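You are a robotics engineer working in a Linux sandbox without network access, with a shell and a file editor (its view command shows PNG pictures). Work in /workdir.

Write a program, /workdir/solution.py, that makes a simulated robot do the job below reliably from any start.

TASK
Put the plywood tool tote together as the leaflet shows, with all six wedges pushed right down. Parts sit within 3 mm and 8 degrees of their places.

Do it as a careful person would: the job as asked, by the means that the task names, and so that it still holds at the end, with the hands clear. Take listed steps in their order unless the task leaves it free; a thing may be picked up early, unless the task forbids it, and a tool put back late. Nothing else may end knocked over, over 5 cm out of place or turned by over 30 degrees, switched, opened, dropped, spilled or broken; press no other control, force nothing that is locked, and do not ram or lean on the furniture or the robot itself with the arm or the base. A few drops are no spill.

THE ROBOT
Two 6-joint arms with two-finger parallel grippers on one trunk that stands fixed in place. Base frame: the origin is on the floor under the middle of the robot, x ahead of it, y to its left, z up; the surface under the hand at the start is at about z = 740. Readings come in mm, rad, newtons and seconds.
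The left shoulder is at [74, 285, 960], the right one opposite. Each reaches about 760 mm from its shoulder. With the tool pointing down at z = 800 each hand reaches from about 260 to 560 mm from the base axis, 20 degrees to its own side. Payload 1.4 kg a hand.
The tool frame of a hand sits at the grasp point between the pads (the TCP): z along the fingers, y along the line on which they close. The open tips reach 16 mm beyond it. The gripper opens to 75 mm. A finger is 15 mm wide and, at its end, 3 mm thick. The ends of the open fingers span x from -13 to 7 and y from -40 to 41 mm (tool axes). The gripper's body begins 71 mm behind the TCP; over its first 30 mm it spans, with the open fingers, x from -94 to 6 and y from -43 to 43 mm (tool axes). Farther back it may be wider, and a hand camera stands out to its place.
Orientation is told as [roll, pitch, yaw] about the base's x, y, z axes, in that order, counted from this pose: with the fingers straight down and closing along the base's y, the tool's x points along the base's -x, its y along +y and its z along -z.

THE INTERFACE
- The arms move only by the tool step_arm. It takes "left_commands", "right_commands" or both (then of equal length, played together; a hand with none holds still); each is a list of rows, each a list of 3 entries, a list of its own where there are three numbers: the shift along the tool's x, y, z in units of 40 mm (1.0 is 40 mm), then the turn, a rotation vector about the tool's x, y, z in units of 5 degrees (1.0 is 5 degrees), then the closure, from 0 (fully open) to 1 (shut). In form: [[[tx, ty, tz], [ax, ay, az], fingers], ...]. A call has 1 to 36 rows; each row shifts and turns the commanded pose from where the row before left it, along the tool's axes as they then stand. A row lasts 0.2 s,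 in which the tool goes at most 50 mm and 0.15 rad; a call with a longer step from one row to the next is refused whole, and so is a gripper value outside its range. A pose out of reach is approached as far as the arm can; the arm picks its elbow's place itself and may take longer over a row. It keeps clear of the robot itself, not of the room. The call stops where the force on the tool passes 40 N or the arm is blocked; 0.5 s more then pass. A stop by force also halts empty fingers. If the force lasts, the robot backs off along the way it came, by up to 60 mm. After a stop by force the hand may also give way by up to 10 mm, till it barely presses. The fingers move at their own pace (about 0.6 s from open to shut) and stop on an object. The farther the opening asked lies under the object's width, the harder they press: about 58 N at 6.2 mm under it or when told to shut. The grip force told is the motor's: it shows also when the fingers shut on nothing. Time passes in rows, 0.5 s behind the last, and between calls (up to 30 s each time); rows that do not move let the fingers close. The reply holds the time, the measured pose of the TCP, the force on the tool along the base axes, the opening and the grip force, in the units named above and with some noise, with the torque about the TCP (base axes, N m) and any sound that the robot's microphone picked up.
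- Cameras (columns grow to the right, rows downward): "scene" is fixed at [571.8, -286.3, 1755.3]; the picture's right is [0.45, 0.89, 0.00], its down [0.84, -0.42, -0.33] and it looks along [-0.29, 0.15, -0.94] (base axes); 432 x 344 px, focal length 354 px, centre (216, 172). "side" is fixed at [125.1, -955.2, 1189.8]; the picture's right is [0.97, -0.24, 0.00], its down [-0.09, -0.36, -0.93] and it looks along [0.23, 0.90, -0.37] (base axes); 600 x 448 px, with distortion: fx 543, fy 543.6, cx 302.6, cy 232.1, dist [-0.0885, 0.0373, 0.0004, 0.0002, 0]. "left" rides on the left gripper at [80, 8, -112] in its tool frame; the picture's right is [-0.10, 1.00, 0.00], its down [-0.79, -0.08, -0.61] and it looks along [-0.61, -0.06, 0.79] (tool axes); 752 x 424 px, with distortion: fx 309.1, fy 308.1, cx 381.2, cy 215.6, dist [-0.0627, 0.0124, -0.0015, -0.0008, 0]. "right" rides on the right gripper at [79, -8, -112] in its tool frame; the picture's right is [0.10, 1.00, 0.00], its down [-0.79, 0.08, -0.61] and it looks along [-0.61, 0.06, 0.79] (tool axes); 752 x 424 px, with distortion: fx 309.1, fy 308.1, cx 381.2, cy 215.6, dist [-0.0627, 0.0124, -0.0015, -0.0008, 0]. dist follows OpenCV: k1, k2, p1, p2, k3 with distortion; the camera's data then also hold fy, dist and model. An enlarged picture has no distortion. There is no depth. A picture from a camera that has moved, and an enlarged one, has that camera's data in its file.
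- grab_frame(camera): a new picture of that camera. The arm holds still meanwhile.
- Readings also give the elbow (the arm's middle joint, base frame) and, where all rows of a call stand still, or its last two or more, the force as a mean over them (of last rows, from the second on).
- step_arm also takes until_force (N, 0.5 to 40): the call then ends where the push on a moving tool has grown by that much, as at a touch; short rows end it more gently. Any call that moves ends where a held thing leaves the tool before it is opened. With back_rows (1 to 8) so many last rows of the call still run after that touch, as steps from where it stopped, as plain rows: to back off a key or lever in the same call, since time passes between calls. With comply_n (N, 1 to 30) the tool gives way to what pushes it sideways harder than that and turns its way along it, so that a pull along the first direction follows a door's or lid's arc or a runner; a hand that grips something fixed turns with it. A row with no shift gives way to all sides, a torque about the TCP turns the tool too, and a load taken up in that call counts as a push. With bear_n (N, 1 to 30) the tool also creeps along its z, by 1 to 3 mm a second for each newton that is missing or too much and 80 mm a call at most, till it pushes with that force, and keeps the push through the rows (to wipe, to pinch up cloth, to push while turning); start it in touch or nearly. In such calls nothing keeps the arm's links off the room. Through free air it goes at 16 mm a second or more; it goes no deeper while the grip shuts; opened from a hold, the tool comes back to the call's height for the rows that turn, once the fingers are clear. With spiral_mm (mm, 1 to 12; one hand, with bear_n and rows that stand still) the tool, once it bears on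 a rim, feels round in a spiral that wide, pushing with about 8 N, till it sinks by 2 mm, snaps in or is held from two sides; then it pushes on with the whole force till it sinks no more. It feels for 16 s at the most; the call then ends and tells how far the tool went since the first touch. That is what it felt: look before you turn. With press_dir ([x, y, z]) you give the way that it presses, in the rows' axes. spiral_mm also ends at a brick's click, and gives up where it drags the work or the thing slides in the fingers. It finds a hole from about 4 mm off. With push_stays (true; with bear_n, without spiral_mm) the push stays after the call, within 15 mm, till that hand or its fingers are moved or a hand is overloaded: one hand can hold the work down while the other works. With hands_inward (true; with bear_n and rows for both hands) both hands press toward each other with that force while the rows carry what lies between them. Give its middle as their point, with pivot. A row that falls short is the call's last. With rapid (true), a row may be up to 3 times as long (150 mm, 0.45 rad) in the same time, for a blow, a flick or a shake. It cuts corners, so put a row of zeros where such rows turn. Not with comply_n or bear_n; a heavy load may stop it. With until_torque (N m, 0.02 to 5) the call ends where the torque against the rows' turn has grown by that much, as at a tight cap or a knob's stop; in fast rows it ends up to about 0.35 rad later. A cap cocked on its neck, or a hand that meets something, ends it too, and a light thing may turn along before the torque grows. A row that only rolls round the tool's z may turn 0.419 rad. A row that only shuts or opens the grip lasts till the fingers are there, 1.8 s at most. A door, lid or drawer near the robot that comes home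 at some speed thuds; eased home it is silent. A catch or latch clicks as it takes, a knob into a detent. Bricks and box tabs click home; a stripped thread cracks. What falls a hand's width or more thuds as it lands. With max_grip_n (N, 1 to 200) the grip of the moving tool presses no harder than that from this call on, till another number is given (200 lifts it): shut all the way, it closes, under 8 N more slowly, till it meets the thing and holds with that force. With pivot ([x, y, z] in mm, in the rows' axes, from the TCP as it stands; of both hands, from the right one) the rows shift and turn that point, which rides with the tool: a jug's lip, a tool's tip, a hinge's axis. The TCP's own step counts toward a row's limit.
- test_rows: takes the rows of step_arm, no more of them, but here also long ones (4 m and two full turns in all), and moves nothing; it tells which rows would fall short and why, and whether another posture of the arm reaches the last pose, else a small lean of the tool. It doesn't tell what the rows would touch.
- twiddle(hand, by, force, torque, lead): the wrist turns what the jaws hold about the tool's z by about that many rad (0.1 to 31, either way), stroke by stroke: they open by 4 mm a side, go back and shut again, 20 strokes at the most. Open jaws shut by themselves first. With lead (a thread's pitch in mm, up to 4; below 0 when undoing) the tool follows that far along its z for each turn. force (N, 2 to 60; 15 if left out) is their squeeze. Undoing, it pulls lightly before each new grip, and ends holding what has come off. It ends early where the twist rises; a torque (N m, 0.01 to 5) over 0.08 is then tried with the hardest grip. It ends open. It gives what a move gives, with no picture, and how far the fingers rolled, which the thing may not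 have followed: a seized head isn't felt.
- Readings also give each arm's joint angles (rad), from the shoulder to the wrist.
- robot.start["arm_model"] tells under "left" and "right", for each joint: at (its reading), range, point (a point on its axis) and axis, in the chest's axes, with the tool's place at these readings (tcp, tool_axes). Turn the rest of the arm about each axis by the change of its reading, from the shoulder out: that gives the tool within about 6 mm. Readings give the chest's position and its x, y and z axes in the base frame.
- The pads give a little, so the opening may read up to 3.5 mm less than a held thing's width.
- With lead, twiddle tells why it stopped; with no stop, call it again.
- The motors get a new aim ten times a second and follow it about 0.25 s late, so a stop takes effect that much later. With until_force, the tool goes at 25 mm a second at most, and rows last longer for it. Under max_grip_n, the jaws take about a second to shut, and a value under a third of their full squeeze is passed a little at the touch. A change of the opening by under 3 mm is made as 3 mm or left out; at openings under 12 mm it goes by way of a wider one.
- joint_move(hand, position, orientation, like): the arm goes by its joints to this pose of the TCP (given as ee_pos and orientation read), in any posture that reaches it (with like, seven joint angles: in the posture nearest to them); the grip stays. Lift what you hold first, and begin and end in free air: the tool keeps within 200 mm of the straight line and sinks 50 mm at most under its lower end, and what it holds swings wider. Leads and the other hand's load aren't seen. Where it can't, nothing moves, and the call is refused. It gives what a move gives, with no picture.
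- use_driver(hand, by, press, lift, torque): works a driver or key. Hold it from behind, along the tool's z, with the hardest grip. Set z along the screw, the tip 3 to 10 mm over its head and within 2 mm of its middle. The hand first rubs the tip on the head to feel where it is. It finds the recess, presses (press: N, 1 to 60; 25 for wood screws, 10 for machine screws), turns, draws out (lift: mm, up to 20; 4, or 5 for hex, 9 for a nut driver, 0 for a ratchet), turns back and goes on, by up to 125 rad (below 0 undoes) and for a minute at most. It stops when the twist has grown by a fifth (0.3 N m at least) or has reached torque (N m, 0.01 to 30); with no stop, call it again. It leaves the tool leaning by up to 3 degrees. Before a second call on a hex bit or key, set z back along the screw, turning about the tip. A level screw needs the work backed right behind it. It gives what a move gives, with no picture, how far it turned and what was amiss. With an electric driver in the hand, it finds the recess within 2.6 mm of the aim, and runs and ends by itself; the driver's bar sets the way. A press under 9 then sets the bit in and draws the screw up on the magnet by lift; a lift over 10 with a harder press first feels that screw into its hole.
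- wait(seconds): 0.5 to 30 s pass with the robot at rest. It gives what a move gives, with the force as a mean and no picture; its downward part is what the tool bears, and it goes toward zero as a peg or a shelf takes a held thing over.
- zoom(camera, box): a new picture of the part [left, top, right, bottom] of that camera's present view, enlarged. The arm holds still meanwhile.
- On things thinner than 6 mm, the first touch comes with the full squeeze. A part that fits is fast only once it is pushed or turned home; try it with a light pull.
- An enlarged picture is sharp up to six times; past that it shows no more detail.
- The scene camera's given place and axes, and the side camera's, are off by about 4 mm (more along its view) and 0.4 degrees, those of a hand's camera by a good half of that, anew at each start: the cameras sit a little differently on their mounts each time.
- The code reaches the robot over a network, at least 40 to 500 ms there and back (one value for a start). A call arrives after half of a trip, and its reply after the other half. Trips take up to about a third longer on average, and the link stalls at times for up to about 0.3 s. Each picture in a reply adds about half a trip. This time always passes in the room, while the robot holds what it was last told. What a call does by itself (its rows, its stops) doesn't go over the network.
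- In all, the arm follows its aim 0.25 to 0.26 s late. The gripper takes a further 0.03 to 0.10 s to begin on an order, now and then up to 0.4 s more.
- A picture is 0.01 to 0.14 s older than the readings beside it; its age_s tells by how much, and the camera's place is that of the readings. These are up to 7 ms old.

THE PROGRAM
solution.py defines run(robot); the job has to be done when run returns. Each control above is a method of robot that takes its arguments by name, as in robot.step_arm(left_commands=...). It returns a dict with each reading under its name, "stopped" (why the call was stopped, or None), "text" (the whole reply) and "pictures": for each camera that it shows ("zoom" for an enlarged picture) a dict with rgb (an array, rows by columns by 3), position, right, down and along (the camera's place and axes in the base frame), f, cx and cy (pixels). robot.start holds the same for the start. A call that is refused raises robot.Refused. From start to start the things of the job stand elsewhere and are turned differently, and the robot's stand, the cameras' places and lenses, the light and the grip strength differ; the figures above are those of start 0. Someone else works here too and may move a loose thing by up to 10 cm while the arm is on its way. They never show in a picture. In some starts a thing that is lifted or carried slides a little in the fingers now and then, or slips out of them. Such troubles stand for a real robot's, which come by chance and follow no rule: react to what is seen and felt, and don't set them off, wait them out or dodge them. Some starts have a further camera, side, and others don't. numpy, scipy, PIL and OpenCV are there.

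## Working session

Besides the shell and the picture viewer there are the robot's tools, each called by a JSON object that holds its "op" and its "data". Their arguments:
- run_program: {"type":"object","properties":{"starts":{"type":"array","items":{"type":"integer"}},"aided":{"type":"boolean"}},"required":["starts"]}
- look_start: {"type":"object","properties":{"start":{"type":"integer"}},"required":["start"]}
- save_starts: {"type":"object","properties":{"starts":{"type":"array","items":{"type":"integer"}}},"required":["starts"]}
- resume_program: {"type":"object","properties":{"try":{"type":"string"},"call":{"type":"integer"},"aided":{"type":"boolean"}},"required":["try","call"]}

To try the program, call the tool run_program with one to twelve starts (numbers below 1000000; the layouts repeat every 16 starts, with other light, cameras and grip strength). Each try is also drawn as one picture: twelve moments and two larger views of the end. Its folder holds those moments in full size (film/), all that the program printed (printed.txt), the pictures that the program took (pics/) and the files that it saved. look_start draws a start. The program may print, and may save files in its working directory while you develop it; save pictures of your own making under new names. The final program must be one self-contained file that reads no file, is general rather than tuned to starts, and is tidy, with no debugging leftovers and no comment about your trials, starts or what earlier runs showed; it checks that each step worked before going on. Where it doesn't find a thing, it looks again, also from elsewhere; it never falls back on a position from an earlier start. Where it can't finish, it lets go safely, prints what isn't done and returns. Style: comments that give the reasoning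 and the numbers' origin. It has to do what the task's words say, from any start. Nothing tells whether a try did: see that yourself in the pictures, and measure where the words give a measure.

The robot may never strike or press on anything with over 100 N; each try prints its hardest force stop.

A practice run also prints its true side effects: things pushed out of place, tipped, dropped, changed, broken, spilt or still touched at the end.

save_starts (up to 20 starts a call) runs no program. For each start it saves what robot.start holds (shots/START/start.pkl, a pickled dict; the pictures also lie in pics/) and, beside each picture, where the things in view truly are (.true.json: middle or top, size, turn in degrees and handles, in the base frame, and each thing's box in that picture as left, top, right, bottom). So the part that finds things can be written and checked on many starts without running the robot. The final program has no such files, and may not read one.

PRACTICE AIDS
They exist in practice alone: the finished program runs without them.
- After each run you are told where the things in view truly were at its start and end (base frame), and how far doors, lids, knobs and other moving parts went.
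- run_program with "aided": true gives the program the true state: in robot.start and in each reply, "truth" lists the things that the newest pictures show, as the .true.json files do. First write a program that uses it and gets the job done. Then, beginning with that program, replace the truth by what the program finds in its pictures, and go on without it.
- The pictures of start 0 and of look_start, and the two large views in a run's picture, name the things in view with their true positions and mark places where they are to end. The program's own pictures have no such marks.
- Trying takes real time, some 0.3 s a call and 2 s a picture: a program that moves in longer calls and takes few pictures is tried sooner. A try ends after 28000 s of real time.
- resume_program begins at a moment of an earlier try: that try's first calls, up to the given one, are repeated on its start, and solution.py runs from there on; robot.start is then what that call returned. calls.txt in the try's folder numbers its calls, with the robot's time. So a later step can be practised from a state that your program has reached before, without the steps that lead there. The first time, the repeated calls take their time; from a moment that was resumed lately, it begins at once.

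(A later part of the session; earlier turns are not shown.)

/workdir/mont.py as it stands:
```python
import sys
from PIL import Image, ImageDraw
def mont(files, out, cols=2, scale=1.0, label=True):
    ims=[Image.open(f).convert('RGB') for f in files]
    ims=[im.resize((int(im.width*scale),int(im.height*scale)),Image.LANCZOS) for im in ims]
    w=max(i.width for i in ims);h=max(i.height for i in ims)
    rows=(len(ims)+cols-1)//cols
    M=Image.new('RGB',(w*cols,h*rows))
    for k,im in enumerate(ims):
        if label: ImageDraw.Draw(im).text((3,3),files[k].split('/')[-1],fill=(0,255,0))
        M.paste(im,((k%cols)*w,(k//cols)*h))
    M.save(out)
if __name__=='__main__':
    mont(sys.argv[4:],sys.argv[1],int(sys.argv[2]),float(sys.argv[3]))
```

```bash
cd /workdir; cat src/e_arm.py
```

```text
# ---------------------------------------------------------------------------
# The robot's own shape, in tool axes, measured in pictures of it
# ---------------------------------------------------------------------------

FINGERTIP = 16.0        # beyond the TCP
# Sections of a finger: z, x of the flat side, x of the web's edge, inner and outer y.
FINGER_CUTS = np.array([(16, 5.1, -6.6, 0, 3.1), (-11, 5.5, -30.9, 1, 7.9), (-50, 6.4, -62.6, 3, 23.2)])


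def finger_shape(sign):
    rings = [box(web, flat, sign * inner, sign * outer, z, z) for z, flat, web, inner, outer in FINGER_CUTS]
    base = box(-96, 7, sign * 3, sign * 24, -66, -50)
    shape = Shape([np.vstack(rings[:2]), np.vstack(rings[1:]), base], 3, least=4)
    # Only the long edges near the tip are sharp enough to be fitted.
    e = shape.edge
    shape.edge = e[(np.abs(e[:, 5]) > 0.3) & (e[:, 2] > np.where(e[:, 0] > 0, -50, -30))]
    return shape


def finger_points():
    """Points on both faces of the finger on the +y side, 8 mm apart at most so that no ply slips between."""
    back = np.array([-16, -9, -2, 4, 11, 20, 30, 41, 48, 53, 63])
    webs = np.array([-7, -13, -19, -25, -32, -40, -50, -63, -78, -96, -96])
    points = []
    for z, web in zip(-back, webs):
        flat, inner, outer = (np.interp(-z, -FINGER_CUTS[:, 0], FINGER_CUTS[:, i]) for i in (1, 3, 4))
        points += [(x, y, z) for x in np.linspace(web, flat, int((flat - web) / 8) + 2) for y in (inner, outer)]
    return np.array(points)


FINGERS = [finger_shape(1), finger_shape(-1)]
FINGER_POINTS = finger_points()
PALM = Shape([box(-96, 8, -45, 45, -88, -63), box(-73, -15, -27, 27, -195, -88)])
STALK = Shape([box(-15, 72, -10, 10, -126, -116), box(71, 102, -19, 19, -137, -105)])
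# Rails, motor, stalk and camera as balls: x, y, z, radius.
PALM_BALLS = np.array([(x, y, -76, 13) for x in np.linspace(-85, -4, 6) for y in np.linspace(-33, 33, 5)] +
                      [(-44, 0, z, 31) for z in (-105, -130, -155, -180)] + [(-84, 0, -95, 16)] +
                      [(x, 0, -121, 11) for x in (-5, 15, 35, 55)] + [(87, y, -121, 18) for y in (-8, 8)])


def hand_balls(opening, count):
    """Centres (count, m, 3) and radii (m) of a hand's balls in tool axes; the fingers' are points."""
    finger = FINGER_POINTS + np.broadcast_to(opening, count)[:, None, None] * Y / 2
    centres = np.concatenate([finger, finger * (1, -1, 1), np.tile(PALM_BALLS[:, :3], (count, 1, 1))], 1)
    return centres, np.r_[np.zeros(2 * len(FINGER_POINTS)), PALM_BALLS[:, 3]]


# Upper arm, forearm and wrist, each with x along it from its first joint and y along that joint's axis.
LINKS = [Shape([box(-45, 305, -42, 42, -38, 38)]), Shape([box(0, 285, -38, 38, -35, 50)]),
         Shape([box(0, 107, -34, 34, -30, 97)])]
# The beam that carries the arms, with their two mounts and the post of the head.
TRUNK = Shape([box(-80, 165, -432, 432, -165, -110), box(-80, -10, -35, 35, -110, 600),
               box(10, 115, 245, 355, -110, 0), box(10, 115, -355, -245, -110, 0)])


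# ---------------------------------------------------------------------------
# An arm: where its hand truly is, and how it is moved
# ---------------------------------------------------------------------------

STIFFNESS = np.array([80, 80, 80, 10, 10, 10.0])        # N m/rad, from pressing on the table
# Shaking the aim by a little more than each joint's friction lag keeps the joints
# from sticking. The signs make neighbouring joints cancel at the TCP.
SHAKE = np.array([0.55, 1.5, -1.0, 1.2, -1.2, 1.1]) * DEG
LEAD = np.array([0.1, 0.2, 0.3, 0.1, 0.1, 0.1]) * DEG       # what a shaken joint still trails by as it goes
SHIFT_TURN = np.r_[1, 1, 1, DEG, DEG, DEG]
# The error between read and true pose: usual value and spread of each group of six
# numbers, from fitting the hand cameras' poses in many postures.
ERRORS = np.array([
    (np.r_[0, 0, 0, 0, -0.8, 0] * SHIFT_TURN, np.r_[5, 4, 2.5, 0.3, 0.4, 0.4] * SHIFT_TURN),    # the arm's foot
    (np.zeros(6), np.r_[0.5, 0.6, 0.8, 1.3, 2, 2.7] * DEG),                                     # joint zeros
    (np.r_[0.15, 0.04, 0.03, 0.4, 0.6, 0.35] * DEG, np.r_[0.1, 0.02, 0.02, 0.15, 0.25, 0.2] * DEG),     # give per N m
    (np.r_[0.14, 0, 0, 0.06, 0.04, 0.04] * DEG, np.r_[0.06, 0.01, 0.01, 0.03, 0.04, 0.04] * DEG),       # play
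    (np.zeros(6), np.r_[0.7, 0.7, 1, 0.25, 0.25, 0.25] * SHIFT_TURN),                           # the hand on the wrist
    (np.zeros(6), np.r_[0.6, 0.6, 0.6, 0.13, 0.13, 0.13] * SHIFT_TURN)])                        # the rest, near here
HERE = slice(30, 36)


def holding_torques(q):
    """What the motors need to carry the arm (N m); the masses are estimates."""
    T, points, axes = forward(q, np.zeros(3))
    places = np.stack([points[..., 1:3, :].mean(-2), points[..., 2:4, :].mean(-2), points[..., 4, :],
                       T[..., :3, :] @ (-44, 0, -105, 1)], -2)
    masses = np.array([1.2, 1.0, 0.5, 0.9]) * (np.array([1, 2, 3, 5]) >= np.arange(6)[:, None])
    moments = masses @ places - masses.sum(1)[:, None] * points
    return 9.81e-3 * (cross(moments, Z) * axes).sum(-1)


def link_frames(q, foot):
    """Frames of the three LINKS: (..., 3, 4, 4)."""
    _, points, axes = forward(q, foot)
    x = points[..., 2:5, :] - points[..., 1:4, :]
    x /= norm(x, axis=-1, keepdims=True)
    y = axes[..., 1:4, :]
    T = np.zeros(x.shape[:-1] + (4, 4))
    T[..., :3, :] = np.stack([x, y, cross(x, y), points[..., 1:4, :]], -1)
    T[..., 3, 3] = 1
    return T


def camera_pose(data):
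    u, _, v = np.linalg.svd(np.array([data["right"], data["down"], data["along"]]).T)
    return pose(data["position"], u @ v)


def eased(count):
    """count steps from 0 to 1 that begin and end at half pace."""
    pace = np.ones(count)
    pace[[0, -1]] = 0.5
    return np.cumsum(pace) / pace.sum()


class Arm:
    def __init__(self, robot, side):
        start = robot.start
        self.robot, self.side, self.other = robot, side, None
        self.sign = 1 if side == "left" else -1
        self.foot = np.array(start["chest position"]) + np.array(start["arm_model"][side]["point"][0]) * (1, 1, 0)
        self.error, self.doubt = ERRORS[:, 0].flatten(), np.diag(ERRORS[:, 1].flatten() ** 2)
        self.hand = Body(side + " hand", PALM, margin=2)
        self.camera = Body(side, None, inv(self.read_pose(start)) @ camera_pose(start["pictures"][side]), self.hand)
        self.fingers = [Body("finger", shape, parent=self.hand, margin=1) for shape in FINGERS]
        self.stalk = Body("stalk", STALK, parent=self.hand, margin=3)
        self.links = [Body("link", shape, margin=8) for shape in LINKS]
        self.bodies = [self.hand, self.stalk] + self.fingers + self.links
        self.q = self.aim = inverse(self.read_pose(start), self.foot)
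        self.bias = np.zeros(6)     # what the aim has to lie beyond the angles wanted
        self.push = np.zeros(6)     # and what it lies farther still, to press on something
        self.opening, self.held, self.grasp = 75.0, None, None
        self.lie = None             # the held part's pose in the hand when that was last surely known
        self.has_slid = False       # it has left that pose, and only the hand's own camera has seen where to
        self.goal, self.tries = None, 0     # the seat that the held part is meant for, and how often that was tried
        self.way_out = None         # in a tight place, the pose to which the hand can go straight back
        self.failures = []          # poses at which a move has failed
        self.busy = False           # holding something down, or about to set a part in
        self.note(start)
        # The open fingers, always in view, show how the camera sits on the hand.
        fingers = [Body("finger", finger.shape, finger.T) for finger in self.fingers]
        fit = Fit([Picture(start["pictures"][side], self.camera)], fingers, fingers, {self.camera: loose(2.3, 0.23)})
        if not fit.agrees(fingers, 60, 0.6):
            fit.undo()

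    def read_pose(self, reply):
        R = Rotation.from_euler("xyz", reply[self.side + "_orientation"]).as_matrix()
        return pose(reply[self.side + "_ee_pos"], R @ TOOL_DOWN)

    def note(self, reply):
        """Takes in new readings. What pictures told about the error just here fades with the way gone."""
        q = inverse(self.read_pose(reply), self.foot)
        gone = np.abs(q - self.q).max()
        if gone > 0.15 * DEG:
            kept = 0.85 * np.exp(-gone / (25 * DEG))
            self.error[HERE] *= kept
            self.doubt[HERE] *= kept
            self.doubt[:, HERE] *= kept
            self.doubt[HERE, HERE] += (1 - kept ** 2) * np.diag(ERRORS[5, 1] ** 2)
        self.q, self.gap, self.joints = q, reply[self.side + "_finger_gap"], list(reply[self.side + "_joint angles"])
        for finger, sign in zip(self.fingers, (1, -1)):
            finger.local = pose(Y * sign * self.gap / 2)
        self.show(q, self.aim - q)
        if self.held and self.held.shape is BAR:
            self.follow_roll()

    def holds_by_edges(self):
        return self.held.shape is BAR and self.grasp["width"] > 21

    def follow_roll(self):
        """A bar that is held by two opposite edges may roll onto a pair of faces at any time; the gap tells which."""
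        if 12 < self.gap < self.grasp["width"] - 2:
            self.grasp["width"], axis = (20, Y) if self.gap > 17.5 else (16, Z)
            closing = self.lie[1, :3]
            turn = pose(R=rot(X * np.arcsin(cross(closing, axis * np.sign(closing @ axis))[0])))
            self.grasp["T"], self.lie = turn @ self.grasp["T"], self.lie @ inv(turn)
            if self.held:
                self.held.local = self.lie

    def show(self, q, strain=0):
        """Puts the arm's bodies where they are at these readings."""
        self.hand.T = self.true_pose(q, strain)
        for link, T in zip(self.links, link_frames(q + self.error[6:12], self.foot)):
            link.T = T

    def _model(self, q, strain):
        base, zeros, give, play, wrist, here = self.error.reshape(6, 6)
        torque = STIFFNESS * strain + holding_torques(q)
        slack = np.tanh(torque / (STIFFNESS * 0.25 * DEG))      # play is taken up within a quarter degree of strain
        q = q + zeros - give * torque - play * slack
        T = twisted(np.eye(4), base, self.foot) @ forward(q, self.foot)[0] @ pose(wrist[:3], rot(wrist[3:]))
        T[..., :3, :3] = rot(here[3:]) @ T[..., :3, :3]
        T[..., :3, 3] += here[:3]
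        return T, q, torque, slack

    def true_pose(self, q, strain=0):
        return self._model(q, strain)[0]

    def _slopes(self):
        """How the hand's twist depends on the error's numbers."""
        T, q, torque, slack = self._model(self.q, self.aim - self.q)
        J = jacobian(q, self.foot)
        return np.hstack([loose(1, 1 / DEG, None, self.foot - T[:3, 3]), J, -J * torque, -J * slack,
                          loose(1, 1 / DEG, T), np.eye(6)])

    def looseness(self):
        H = self._slopes()
        return np.linalg.cholesky(H @ self.doubt @ H.T)

    def learn(self, basis, z, spread):
        """A Kalman step: a fit has found the hand at basis @ z from where it was thought to be."""
        gain = self.doubt @ self._slopes().T @ inv(basis).T
        self.error = self.error + gain @ z
        self.doubt = self.doubt - gain @ (np.eye(6) - spread) @ gain.T
        self.show(self.q, self.aim - self.q)

    def reach(self, T, rounds=1, nearest=False):
        """The readings at which the hand truly is at the poses T."""
        q = inverse(T, self.foot, True) - self.error[6:12]
        for left in range(rounds)[::-1]:
            q = inverse(T @ inv(self.true_pose(q, self.bias)) @ forward(q, self.foot)[0], self.foot, nearest or left)
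        return q

    def angles(self, T):
        """The readings for one pose; where a joint is at its end, 5 mm and 3 degrees off it will do."""
        q = np.clip(self.reach(T, 3, True), LOWEST - DEG, HIGHEST + DEG)
        miss = difference(self.true_pose(q, self.bias), T)
        if norm(miss[:3]) > 5 or norm(miss[3:]) > 3 * DEG:
            raise Trouble(f"the {self.side} hand can't reach {T[:3, 3].round()}")
        return q

    def run(self, path):
        """Plays aims, one a row. Returns why it was stopped, or None."""
        poses = [forward(self.aim, self.foot)[0]]
        for a, b in zip([self.aim] + list(path), path):
            step = difference(forward(b, self.foot)[0], poses[-1])
            count = int(max(norm(step[:3]) / 45, norm(step[3:]) / 0.135)) + 1     # a tenth under a row's limits
            poses += list(forward(a + np.outer(np.arange(1, count + 1) / count, b - a), self.foot)[0])
        steps = [inv(a) @ b for a, b in zip(poses, poses[1:])]
        rows = [[(s[:3, 3] / 40).tolist(), (rotvec(s) / (5 * DEG)).tolist(), 1 - self.opening / 75] for s in steps]
        for first in range(0, len(rows), 36):
            reply = self.robot.step_arm(**{self.side + "_commands": rows[first:first + 36]})
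            self.aim = inverse(poses[min(first + 36, len(rows))], self.foot)
            self.note(reply)
            self.other.note(reply)
            if reply["stopped"] or "out of reach" in reply["text"]:
                self.reset_aim()
                return reply["stopped"] or f"the {self.side} hand has fallen short of its aim"
        return None

    def reset_aim(self):
        """After a stop or a row that fell short the aim is unknown; a move by the joints to where
        the hand is sets it anew."""
        self.aim, self.bias, self.push = self.q, np.zeros(6), np.zeros(6)
        T = forward(self.q, self.foot)[0]
        orientation = Rotation.from_matrix(T[:3, :3] @ TOOL_DOWN).as_euler("xyz")
        try:
            self.note(self.robot.joint_move(hand=self.side, position=T[:3, 3].tolist(),
                                            orientation=orientation.tolist(), like=self.joints))
        except self.robot.Refused:
            pass

    def follow(self, corners, room):
        """Moves by the joints through the corners. The arm trails by over a row and so cuts
        them; that is why it goes more slowly where room(angles) is scarce."""
        # The robot keeps off its body with the fingers as a call finds them.
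        if not self.held and self.gap > self.opening + 5:
            self.run([self.aim])
        if self.is_astray():
            self.reset_aim()
        corners = np.array([self.q] + list(corners))
        fine = np.vstack([corners[:1]] + [np.linspace(a, b, 9)[1:] for a, b in zip(corners, corners[1:])])
        poses = forward(fine, self.foot)[0]
        steps = np.array([difference(b, a) for a, b in zip(poses, poses[1:])])
        rows = np.maximum(norm(steps[:, :3], axis=1) / 40, norm(steps[:, 3:], axis=1) / 0.125)
        rows = np.r_[0, np.cumsum(rows / np.clip(room((fine[1:] + fine[:-1]) / 2) / 30, 0.3, 1))]
        self.bias = self.bias * np.exp(-rows[-1] / 15)
        at = eased(int(rows[-1]) + 2) * rows[-1]
        path = np.stack([np.interp(at, rows, column) for column in fine.T], 1)
        stopped = self.run([q + self.allowance(q) for q in path])
        if stopped or not self.is_astray():
            return stopped
        self.reset_aim()
        miss = difference(poses[-1], forward(self.q, self.foot)[0])
        if norm(miss[:3]) > 25 or norm(miss[3:]) > 8 * DEG:
            return f"the {self.side} hand hasn't got to its aim"
        return self.run([path[-1] + self.allowance(path[-1])])

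    def is_astray(self):
        """In free air friction holds a joint back by under 2 degrees. A row that the robot bends round
        its own body is not always reported, but all later rows then start from another pose."""
        return np.abs(self.aim - self.q - self.allowance(self.q)).max() > 2.2 * DEG

    def allowance(self, q):
        """What the aim has to lie beyond the angles q for the soft joints to get there with their load."""
        if not self.held:
            return self.bias
        lever = forward(q, self.foot)[0][:3, :3] @ apply(self.held.local, self.held.shape.middle)
        return self.bias + self.yielding(q, WEIGHTS[self.held.shape] * Z, lever)

    def yielding(self, q, force, lever):
        """How far the joints give under a force that acts at lever from the TCP."""
        return jacobian(q, self.foot).T @ np.r_[force, cross(lever, force)] / 1000 / STIFFNESS

    def line(self, T, pace=20.0, shake=0.0, calm=0, force=np.zeros(3), point=None):
        """Moves straight to the true pose T at pace mm a row, shaking the aim by a share of SHAKE;
        calm more rows let the shaking die down there. It then presses at the point with force (N)."""
        start = self.hand.T
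        way = difference(T, start)
        count = int(max(norm(way[:3]), 300 * norm(way[3:])) / pace) + 1
        path = [self.angles(twisted(start, way * share)) for share in eased(count)]
        path = np.array(path + path[-1:] * (calm + bool(shake)))
        push = self.yielding(path[-1], force, FINGERTIP * T[:3, 2] if point is None else point - T[:3, 3])
        J = jacobian(path[-1], self.foot)
        # The soft wrist needs an aim far beyond the touch; at 120 mm or 20 degrees the robot calls it blocked.
        push /= max(1, norm(J[:3] @ push) / 85, norm(J[3:] @ push) / (14 * DEG))
        swings = np.r_[np.full(count, shake), np.linspace(shake, 0.2 * shake, calm), [0] * bool(shake)]
        swings *= (-1) ** np.arange(len(path))
        rising = np.minimum(np.arange(1, len(path) + 1) / min(max(count, 4), len(path)), 1)
        pushes, self.push = self.push + np.outer(rising, push - self.push), push
        lead = np.outer(np.arange(len(path)) < count, LEAD * np.tanh((path[-1] - self.q) / (0.4 * DEG)))
        return self.run(path + self.allowance(path[-1]) + np.outer(swings, SHAKE) + lead + pushes)

    def stir(self, axis, radius):
        """Takes the aim twice round a circle about the axis, as one feels for an opening."""
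        rows = np.arange(1, 21)
        size = np.minimum(np.minimum(rows, rows[-1] - rows) / 3, 1)
        spoke = radius * unit(cross(axis, X + Z))       # neither an upright nor a level axis lies along this
        circle = [np.r_[rot(axis * row * np.pi / 4) @ spoke, 0, 0, 0] for row in rows]
        swings = np.linalg.solve(jacobian(self.q, self.foot), np.transpose(circle)).T + np.outer((-1) ** rows, SHAKE)
        return self.run(self.aim + size[:, None] * swings)

    def settle(self, T, miss, tries=3):
        """Comes to rest at T, again and again till miss() is under 1."""
        for _ in range(tries):
            stopped = self.line(T, 10, 1.0, 6)
            if stopped:
                return stopped
            if miss() < 1:
                break
            if norm(self.hand.T[:3, 3] - T[:3, 3]) > 12:        # twice what friction and load explain
                return "the hand has met something"
            # What is left is part load and part chance, so only a share of it goes into the bias.
            self.bias = np.clip(self.bias + 0.7 * (self.angles(T) - self.q), -1.5 * DEG, 1.5 * DEG)
        return None

    def relax(self):
        """Takes the strain out, so that nothing springs when the fingers open."""
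        self.push = np.zeros(6)
        return self.run([(self.aim + self.q) / 2, self.q + self.allowance(self.q)])

    def set_opening(self, opening):
        self.opening = opening
        return self.run([self.aim])

    def has_hold(self):
        return -3.8 < self.gap - self.grasp["width"] < 2        # the pads give by up to 3.5 mm

    def balls(self, q, opening, load=True):
        """The arm at angles q (n, 6) as balls: centres (n, m, 3) and radii (m)."""
        T, q = self._model(np.atleast_2d(q), 0)[:2]
        local, radii = hand_balls(opening, len(q))
        if load and self.held:
            outline = apply(self.held.local, self.held.shape.outline)
            local = np.concatenate([local, np.tile(outline, (len(q), 1, 1))], 1)
            radii = np.r_[radii, np.zeros(len(outline))]
        _, joints, axes = forward(q, self.foot + self.error[:3])
        along = np.linspace(0.2, 1, 5)[:, None]
        links = [joints[:, None, 1] + (0.5 + along / 2) * (joints[:, None, 2] - joints[:, None, 1]),
                 joints[:, None, 2] + along * (joints[:, None, 3] - joints[:, None, 2]),
                 joints[:, None, 4] + 62 * axes[:, None, 4]]
        return np.concatenate([carried(T, local)] + links, 1), np.r_[radii, np.full(11, 45.0)]
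```

```bash
cd /workdir; cat src/g_bench.py
```

```text
# ---------------------------------------------------------------------------
# The bench: what is known to be on it, looking at it, and moving over it
# ---------------------------------------------------------------------------

# What the joints' clearances leave a built-in part: mm along and degrees about its own axes.
# The bar has no shoulders, and slides lengthwise at a touch.
PLAY = {END: ((0.5, 0.5, 0), (0.3, 0, 0.3)), SIDE: ((0.5, 0.6, 0.2), (0.7, 0, 0.3)),
        DIVIDER: ((0.6, 0.6, 0.2), (0.7, 0, 0.4)), BAR: ((3.0, 0.6, 0.4), (0, 0, 0.3)),
        WEDGE: ((0.4, 0.3, 0.3), (0, 0, 0))}


def clearance(centres, radii, bodies, most=30.0, table=True):
    """The room, up to most, between each ball (poses, balls) and the table or any of the bodies."""
    points, radii = centres.reshape(-1, 3), np.tile(radii, len(centres))
    room = np.minimum(points[:, 2] - TABLE - radii, most) if table else np.full(len(points), float(most))
    low, high = points.min(0) - most - radii.max(), points.max(0) + most + radii.max()
    for body in bodies:
        T, shape = body.T, body.shape
        middle = apply(T, shape.middle)
        if norm(middle - np.clip(middle, low, high)) < shape.radius:
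            local = apply(inv(T), points)
            near = np.maximum(shape.low - local, local - shape.high).max(1) - radii < most
            if near.any():
                room[near] = np.minimum(room[near], shape.distance(local[near]) - radii[near])
    return room.reshape(centres.shape[:2])


def travel_time(a, b):
    """A rough measure, in rad, of the way between angles."""
    return (np.abs(a - b) * (1.5, 1.5, 1.2, 1, 1, 1)).max(-1)


class Bench:
    def __init__(self, robot):
        start = robot.start
        self.robot = robot
        self.arms = left, right = Arm(robot, "left"), Arm(robot, "right")
        left.other, right.other = right, left
        self.scene = Body("scene", None, camera_pose(start["pictures"]["scene"]))
        self.lenses = {name: lens_of(start["pictures"][name]) for name in ("scene", "left", "right")}
        self.trunk = Body("trunk", TRUNK, pose(start["chest position"]), margin=5)
        for camera in (self.scene, left.camera, right.camera):
            camera.tan = usual_tan(Picture(start["pictures"][camera.name], camera))
        self.things = []
        self.floor = self.block = self.rest = self.bar = None
        self.walls = []         # what the arms keep behind at either side of the table
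        self.table_top = None   # the least and the greatest x and y at which the table surely is
        self.steps = []         # the seats of each step of the leaflet
        self.waiting = None     # a part that has been put down only to be taken in another grip
        self.missing = []       # parts that have gone astray, each where it was last known
        self.doubted = set()    # things that a picture has not shown in their place
        self.random = np.random.default_rng(0)

    # Looking

    def group(self, root):
        return [thing for thing in self.things if thing.rides_on(root)]

    def hiders(self):
        return self.things + [self.trunk] + self.arms[0].bodies + self.arms[1].bodies

    def zoom_box(self, camera, points, margin):
        """The part of the camera's picture that holds the points with margin mm around them."""
        whole = Picture(self.lenses[camera.name], camera)
        pixels, depth = whole.project(np.atleast_2d(points))
        low, high = pixels.min(0), pixels.max(0)
        share = ((high - low + 2 * margin * whole.f / max(depth.min(), 50)) / whole.size).max()
        half = np.clip(share, 1 / 6, 1) * whole.size / 2        # a picture is sharp up to six times
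        middle = np.clip((low + high) / 2, half, whole.size - half)
        return np.r_[middle - half, middle + half].round()

    def picture(self, camera, points=None, margin=30):
        if points is None:
            return Picture(self.robot.grab_frame(camera=camera.name)["pictures"][camera.name], camera)
        box = self.zoom_box(camera, points, margin).astype(int).tolist()
        return Picture(self.robot.zoom(camera=camera.name, box=box)["pictures"]["zoom"], camera)

    def imagined(self, camera, points=None, margin=30):
        lens = self.lenses[camera.name]
        if points is not None:
            box = self.zoom_box(camera, points, margin)
            times = lens["size"][0] / (box[2] - box[0])
            lens = {"f": lens["f"] * times, "cx": (lens["cx"] - box[0]) * times, "cy": (lens["cy"] - box[1]) * times,
                    "size": lens["size"]}
        return Picture(lens, camera)

    def in_view(self, pictures):
        return [thing for thing in self.things if thing.shape is not LEAFLET and any(
            p.within(*p.project(apply(thing.T, thing.shape.outline))).sum() > 3 for p in pictures)]

    def count_seen(self, picture, body):
        """How many of the body's edge points the picture should show."""
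        return len(Fit([picture], [body], self.hiders(), {}, 0)._points(picture)[0])

    def freedoms(self, pictures, shown, free):
        """Besides the free bodies, the hands are loose, the tote's parts have their play, and
        the things on the table are a little loose even where nothing has moved them."""
        # One that isn't level leans on something, and is loose all ways.
        bases = {t: on_table(1.5, 0.75) if np.abs(t.T[2, :3]).max() > 1 - 1e-9 else loose(1.5, 1.0)
                 for t in self.things if t.parent is None and any(s.rides_on(t) for s in shown)}
        bases.update({t: loose(*PLAY[t.shape], t.T) for t in shown if t.home is not None})
        bases.update({a.hand: a.looseness() for a in self.arms
                      if a.held in shown or any(p.camera is a.camera for p in pictures)})
        return {**bases, **free}

    def fit(self, pictures, free=None, tries=2):
        """Puts the hands, the free bodies and all else in view where the pictures show them."""
        shown, free = self.in_view(pictures), free or {}
        if not shown:
            raise Trouble("nothing known is in view")
        for part in shown:
            if part.home is not None and part not in free:
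                part.local = part.home
        bases = self.freedoms(pictures, shown, free)
        fit = Fit(pictures, shown, self.hiders(), bases, tries)
        pushed = {root: self.pushed_to(fit, root) for root in bases if root in self.things and root.parent is None}
        if any(T is not None for T in pushed.values()):
            fit.undo()
            for root, T in pushed.items():
                root.T = root.T if T is None else T
            fit = Fit(pictures, shown, self.hiders(), bases, tries)
        for arm in self.arms:
            if arm.hand in bases:
                arm.learn(bases[arm.hand], *fit.result(arm.hand))
        bar = self.bar
        if bar in shown and bar.home is not None and bar not in free and fit.result(bar)[1][0, 0] < 0.25 ** 2:
            bar.home = shifted(bar.home, X * (bar.local - bar.home)[0, 3])      # its slide is seen clearly
        if fit.agrees(shown, 100, 0.65):        # a fit that is good as a whole also shows what has gone from its place
            self.doubted |= {t for t in shown if fit.seen(t)[0] >= 25 and fit.seen(t)[1] < 0.35}
            self.doubted -= {t for t in shown if fit.agrees([t], 25, 0.6)}
        return fit

    def pushed_to(self, fit, root):
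        """Where a thing is, if the fit found few of its edges and clearly more are found up to 30 mm away.
        A few edges, or far ones, also fit in wrong places, so the new place has to be fixed to about a mm."""
        group = [thing for thing in fit.shown if thing.rides_on(root)]
        count, share = fit.seen(*group)
        if count < 25 or share > 0.7:
            return None
        wider = Fit(fit.pictures, group, self.hiders(), {root: on_table(11, 25 if root.shape is WEDGE else 4)}, 4)
        T = root.T
        wider.undo()
        sure = np.prod(wider.seen(*group)) > count * share + 15 and np.diag(wider.spread)[:2].max() < 0.11 ** 2
        return T if sure and wider.agrees(group, 25, max(share + 0.15, 0.62)) else None

    # Moving

    def obstacles(self, arm, but=(), other=True):
        bodies = [t for t in self.things if t is not arm.held and t not in but] + [self.trunk] + self.walls
        return bodies + arm.other.bodies if other else [b for b in bodies if b is not arm.other.held]

    def room(self, arm, q, bodies, table=True):
        """The least room round the arm and what it holds, at each of the angles q."""
        return clearance(*arm.balls(q, arm.opening), bodies, table=table).min(1)

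    def raised(self, arm, q, height):
        """Angles that have the hand so much higher, drawn in as far as that needs."""
        T = forward(q, arm.foot)[0]
        inward = unit((arm.foot - T[:3, 3]) * (1, 1, 0))
        tried = inverse(np.array([shifted(T, height * Z + back * inward) for back in range(0, 200, 20)]), arm.foot)
        good = spare(tried) > min(spare(q), 5 * DEG) - DEG
        return tried[good.argmax()] if good.any() else q

    def escape(self, arm, q, bodies):
        """Steps of a few mm out of a tight place, each the best of many for room and height, till 45 mm are free."""
        def merit(qs):
            room = clearance(*arm.balls(qs, arm.opening), bodies, 50).min(1)
            return room + 0.25 * forward(qs, arm.foot)[0][:, 2, 3], room

        steps = [q]
        while len(steps) < 25 and merit(steps[-1][None])[1][0] < 45:
            tried = steps[-1] + self.random.uniform(-1, 1, (120, 6)) * np.array([1, 1, 1.5, 2, 2, 3]) * DEG
            tried = np.vstack([steps[-1], tried[spare(tried) > min(spare(steps[-1]), 3 * DEG)]])
            steps.append(tried[merit(tried)[0].argmax()])
        return steps

    def room_below(self, arm, q, bodies, share=1.0):
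        """The room round the held part at each of the angles q, were it to slide by that share of the grip's depth."""
        points = carried(arm.true_pose(q) @ arm.held.local, arm.held.shape.outline[::2])
        points = np.hstack([points - k * share * min(arm.grasp["depth"], 85) * Z for k in (0.5, 1)])
        return clearance(points, np.zeros(points.shape[1]), bodies).min(1)

    def is_clear(self, arm, corners, bodies, sag=0.0):
        """Whether the way through the corners keeps 20 mm clear, or gains room from where it begins and ends. Except
        while it is lifted or lowered there, a held part also has to stay clear if it slides by the share sag."""
        path = np.vstack([corners[0]] + [np.linspace(a, b, int(travel_time(a, b) / (2.5 * DEG)) + 2)[1:]
                                         for a, b in zip(corners, corners[1:])])
        gone = np.r_[0, np.cumsum(travel_time(path[1:], path[:-1]))]
        if arm.held:        # if it slips out, it is to fall onto the table
            places = (forward(path, arm.foot)[0] @ arm.held.local)[:, :2] @ (*arm.held.shape.middle, 1)
            if places[:, 0].min() < min(places[0, 0], places[-1, 0], self.table_top[0, 0] + 70) - 15:
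                return False
            between = np.minimum(norm(places - places[0], axis=1), norm(places - places[-1], axis=1)) > 25
            if sag and between.any() and self.room_below(arm, path[between], bodies, sag).min() < 3:
                return False
        room = self.room(arm, path, bodies)
        return (room >= np.minimum(np.minimum(room[0] + 60 * gone, room[-1] + 60 * (gone[-1] - gone)), 20) - 1).all()

    def route(self, arm, goal, bodies):
        """Corners of a free way by the joints, or None. The straight way is tried first, then ever
        higher ones; then the same from outside the tight places at either end, and with detours."""
        for sag, tight in [(1, False), (0.5, False)] * bool(arm.held) + [(0, False), (0, True)]:
            if self.is_clear(arm, [arm.q, goal], bodies, sag):
                return [goal]
            out, back = (self.escape(arm, q, bodies) if tight else [q] for q in (arm.q, goal))
            ways = [[out[-1], self.raised(arm, out[-1], a), self.raised(arm, back[-1], b), back[-1]]
                    for a, b in itertools.product((0, 50, 110, 190), repeat=2)]
            spread = (0.35, 0.4, 0.3, 0.4, 0.4, 0.5)
            detours = [way[:2] + [(way[1] + way[2]) / 2 + self.random.normal(0, spread)] + way[2:]
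                       for way in ways * 12 * tight]
            for options in (ways, [way for way in detours if spare(way[2]) > 0.1]):
                for way in sorted(options, key=lambda w: travel_time(np.array(w[1:]), np.array(w[:-1])).sum()):
                    if self.is_clear(arm, way, bodies, sag):
                        say("      route sag", sag, tight)
                        return out[1:] + way[1:-1] + back[::-1]
        return None

    def go_by(self, arm, corners):
        if not corners:
            raise Trouble(f"the {arm.side} arm has no free way")
        bodies = self.obstacles(arm)
        must(arm.follow(corners, lambda qs: np.minimum(
            self.room(arm, qs, bodies), 15 + self.room_below(arm, qs, bodies).clip(0) if arm.held else np.inf)))

    def ready(self, arm, opening):
        """Sets the opening for the empty hand's next move. If it is close to something, it first backs off as it is."""
        bodies = self.obstacles(arm)
        if clearance(*arm.balls(arm.q, max(opening, arm.opening)), bodies).min() < 12:
            say("      back off", arm.side, self.room(arm, arm.q, bodies).round())
            self.go_by(arm, self.escape(arm, arm.q, bodies))
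        arm.opening = opening

    def travel(self, arm, goal, unseen=()):
        """Takes the arm to the angles, after sending the other away if that is in the way."""
        bodies = self.obstacles(arm) + list(unseen)
        corners = self.room(arm, goal, arm.other.bodies, table=False)[0] > 20 and self.route(arm, goal, bodies)
        if not corners and not arm.other.busy:
            self.park(arm.other)
            corners = self.route(arm, goal, bodies)
        self.go_by(arm, corners)

    def park(self, arm, swing=15):
        """Draws the arm in with the fingers down, 280 mm over the table, swung so far to its own side."""
        goal = np.array([arm.sign * swing, -20, 105, 85, 0, 0]) * DEG
        if arm.held:        # with a load it stays over the table, as far to that side as it can
            options = DEG * np.array([(arm.sign * a, -20 + 15 * k, 105 - 11 * k, 85 - 13 * k, 0, 0)
                                      for a in range(60, -31, -10) for k in range(5)])
            places = (forward(options, arm.foot)[0] @ arm.held.local @ (*arm.held.shape.middle, 1))[:, :2]
            able = ((places > self.table_top[0] + 70) & (places < self.table_top[1] - 70)).all(1)
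            able &= self.room(arm, options, self.obstacles(arm)) > 25
            goal = options[able.argmax()] if able.any() else arm.q
        else:
            self.ready(arm, arm.opening)
        if travel_time(arm.q, goal) > 4 * DEG:
            self.go_by(arm, self.route(arm, goal, self.obstacles(arm)))

    def viewpoints(self, arm, point, near, far, lowest):
        """Angles at which the hand's camera has the point in the free part of its picture."""
        count = 6000
        low, high = (-np.pi, lowest * DEG, -np.pi, -20 * DEG, -22 * DEG), (np.pi, np.pi / 2, np.pi, 0, 22 * DEG)
        azimuth, height, spin, tip, pan = self.random.uniform(low, high, (count, 5)).T
        toward = Rotation.from_euler("ZYZ", np.c_[azimuth, np.pi / 2 + height, spin])
        T = np.tile(np.eye(4), (count, 1, 1))
        T[:, :3, :3] = (toward * Rotation.from_euler("XY", np.c_[tip, pan])).as_matrix()
        T[:, :3, 3] = point - toward.apply(Z) * self.random.uniform(near, far, (count, 1))
        q = arm.reach(T @ inv(arm.camera.local))
        return q[spare(q) > 10 * DEG]

    def best_of(self, arm, options, is_free, cost, count=30):
        """Of the first options that are free, taken by their nearness, the one whose cost
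        is least while the arm is imagined there."""
        way = travel_time(options, arm.q)
        order = np.argsort(way + self.random.uniform(0, 1.5, len(way)))
        best, rated = (np.inf, None), 0
        for chunk in np.array_split(order[:1200], 40):
            for k in chunk[is_free(options[chunk])] if len(chunk) and rated < count else []:
                arm.show(options[k])
                best = min(best, (cost() + 0.15 * way[k], k), key=lambda b: b[0])
                rated += 1
        arm.show(arm.q, arm.aim - arm.q)
        return None if best[1] is None else options[best[1]]

    def go_and_see(self, arm, points, near, far, lowest=45, unknown=0):
        """Brings the hand's camera to where it sees most of the points. Things not found yet may be so high."""
        def missed():
            view = self.imagined(arm.camera)
            seen = view.within(*view.project(points), 15) & unhidden(arm.camera.T[:3, 3], points, self.hiders())
            return 4 * (1 - seen.mean())

        if not arm.held:
            self.ready(arm, 75)
        unseen = [Body("", Shape([box(150, 900, -700, 700, TABLE - 50, TABLE + unknown)]))] if unknown else []
        bodies = self.obstacles(arm, other=arm.other.busy) + unseen
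        q = self.best_of(arm, self.viewpoints(arm, points.mean(0), near, far, lowest),
                         lambda qs: self.room(arm, qs, bodies) > 25, missed, 60)
        if q is None:
            raise Trouble(f"the {arm.side} camera can't get a view")
        self.travel(arm, q, unseen)
        return self.picture(arm.camera)
```

```bash
cd /workdir; P=runs/048_start324/pics; python mont.py tmp/m1.png 3 0.66 $P/276_left.png $P/281_left.png $P/284_left.png $P/286_left.png $P/287_zoom.png $P/292_left.png $P/328_left.png $P/329_zoom.png $P/341_left.png $P/344_left.png $P/345_zoom.png $P/351_left.png; python mont.py tmp/m2.png 3 1 $P/298_scene.png $P/319_scene.png $P/334_scene.png $P/356_scene.png $P/372_scene.png $P/388_scene.png
```

```text
(no output)
```

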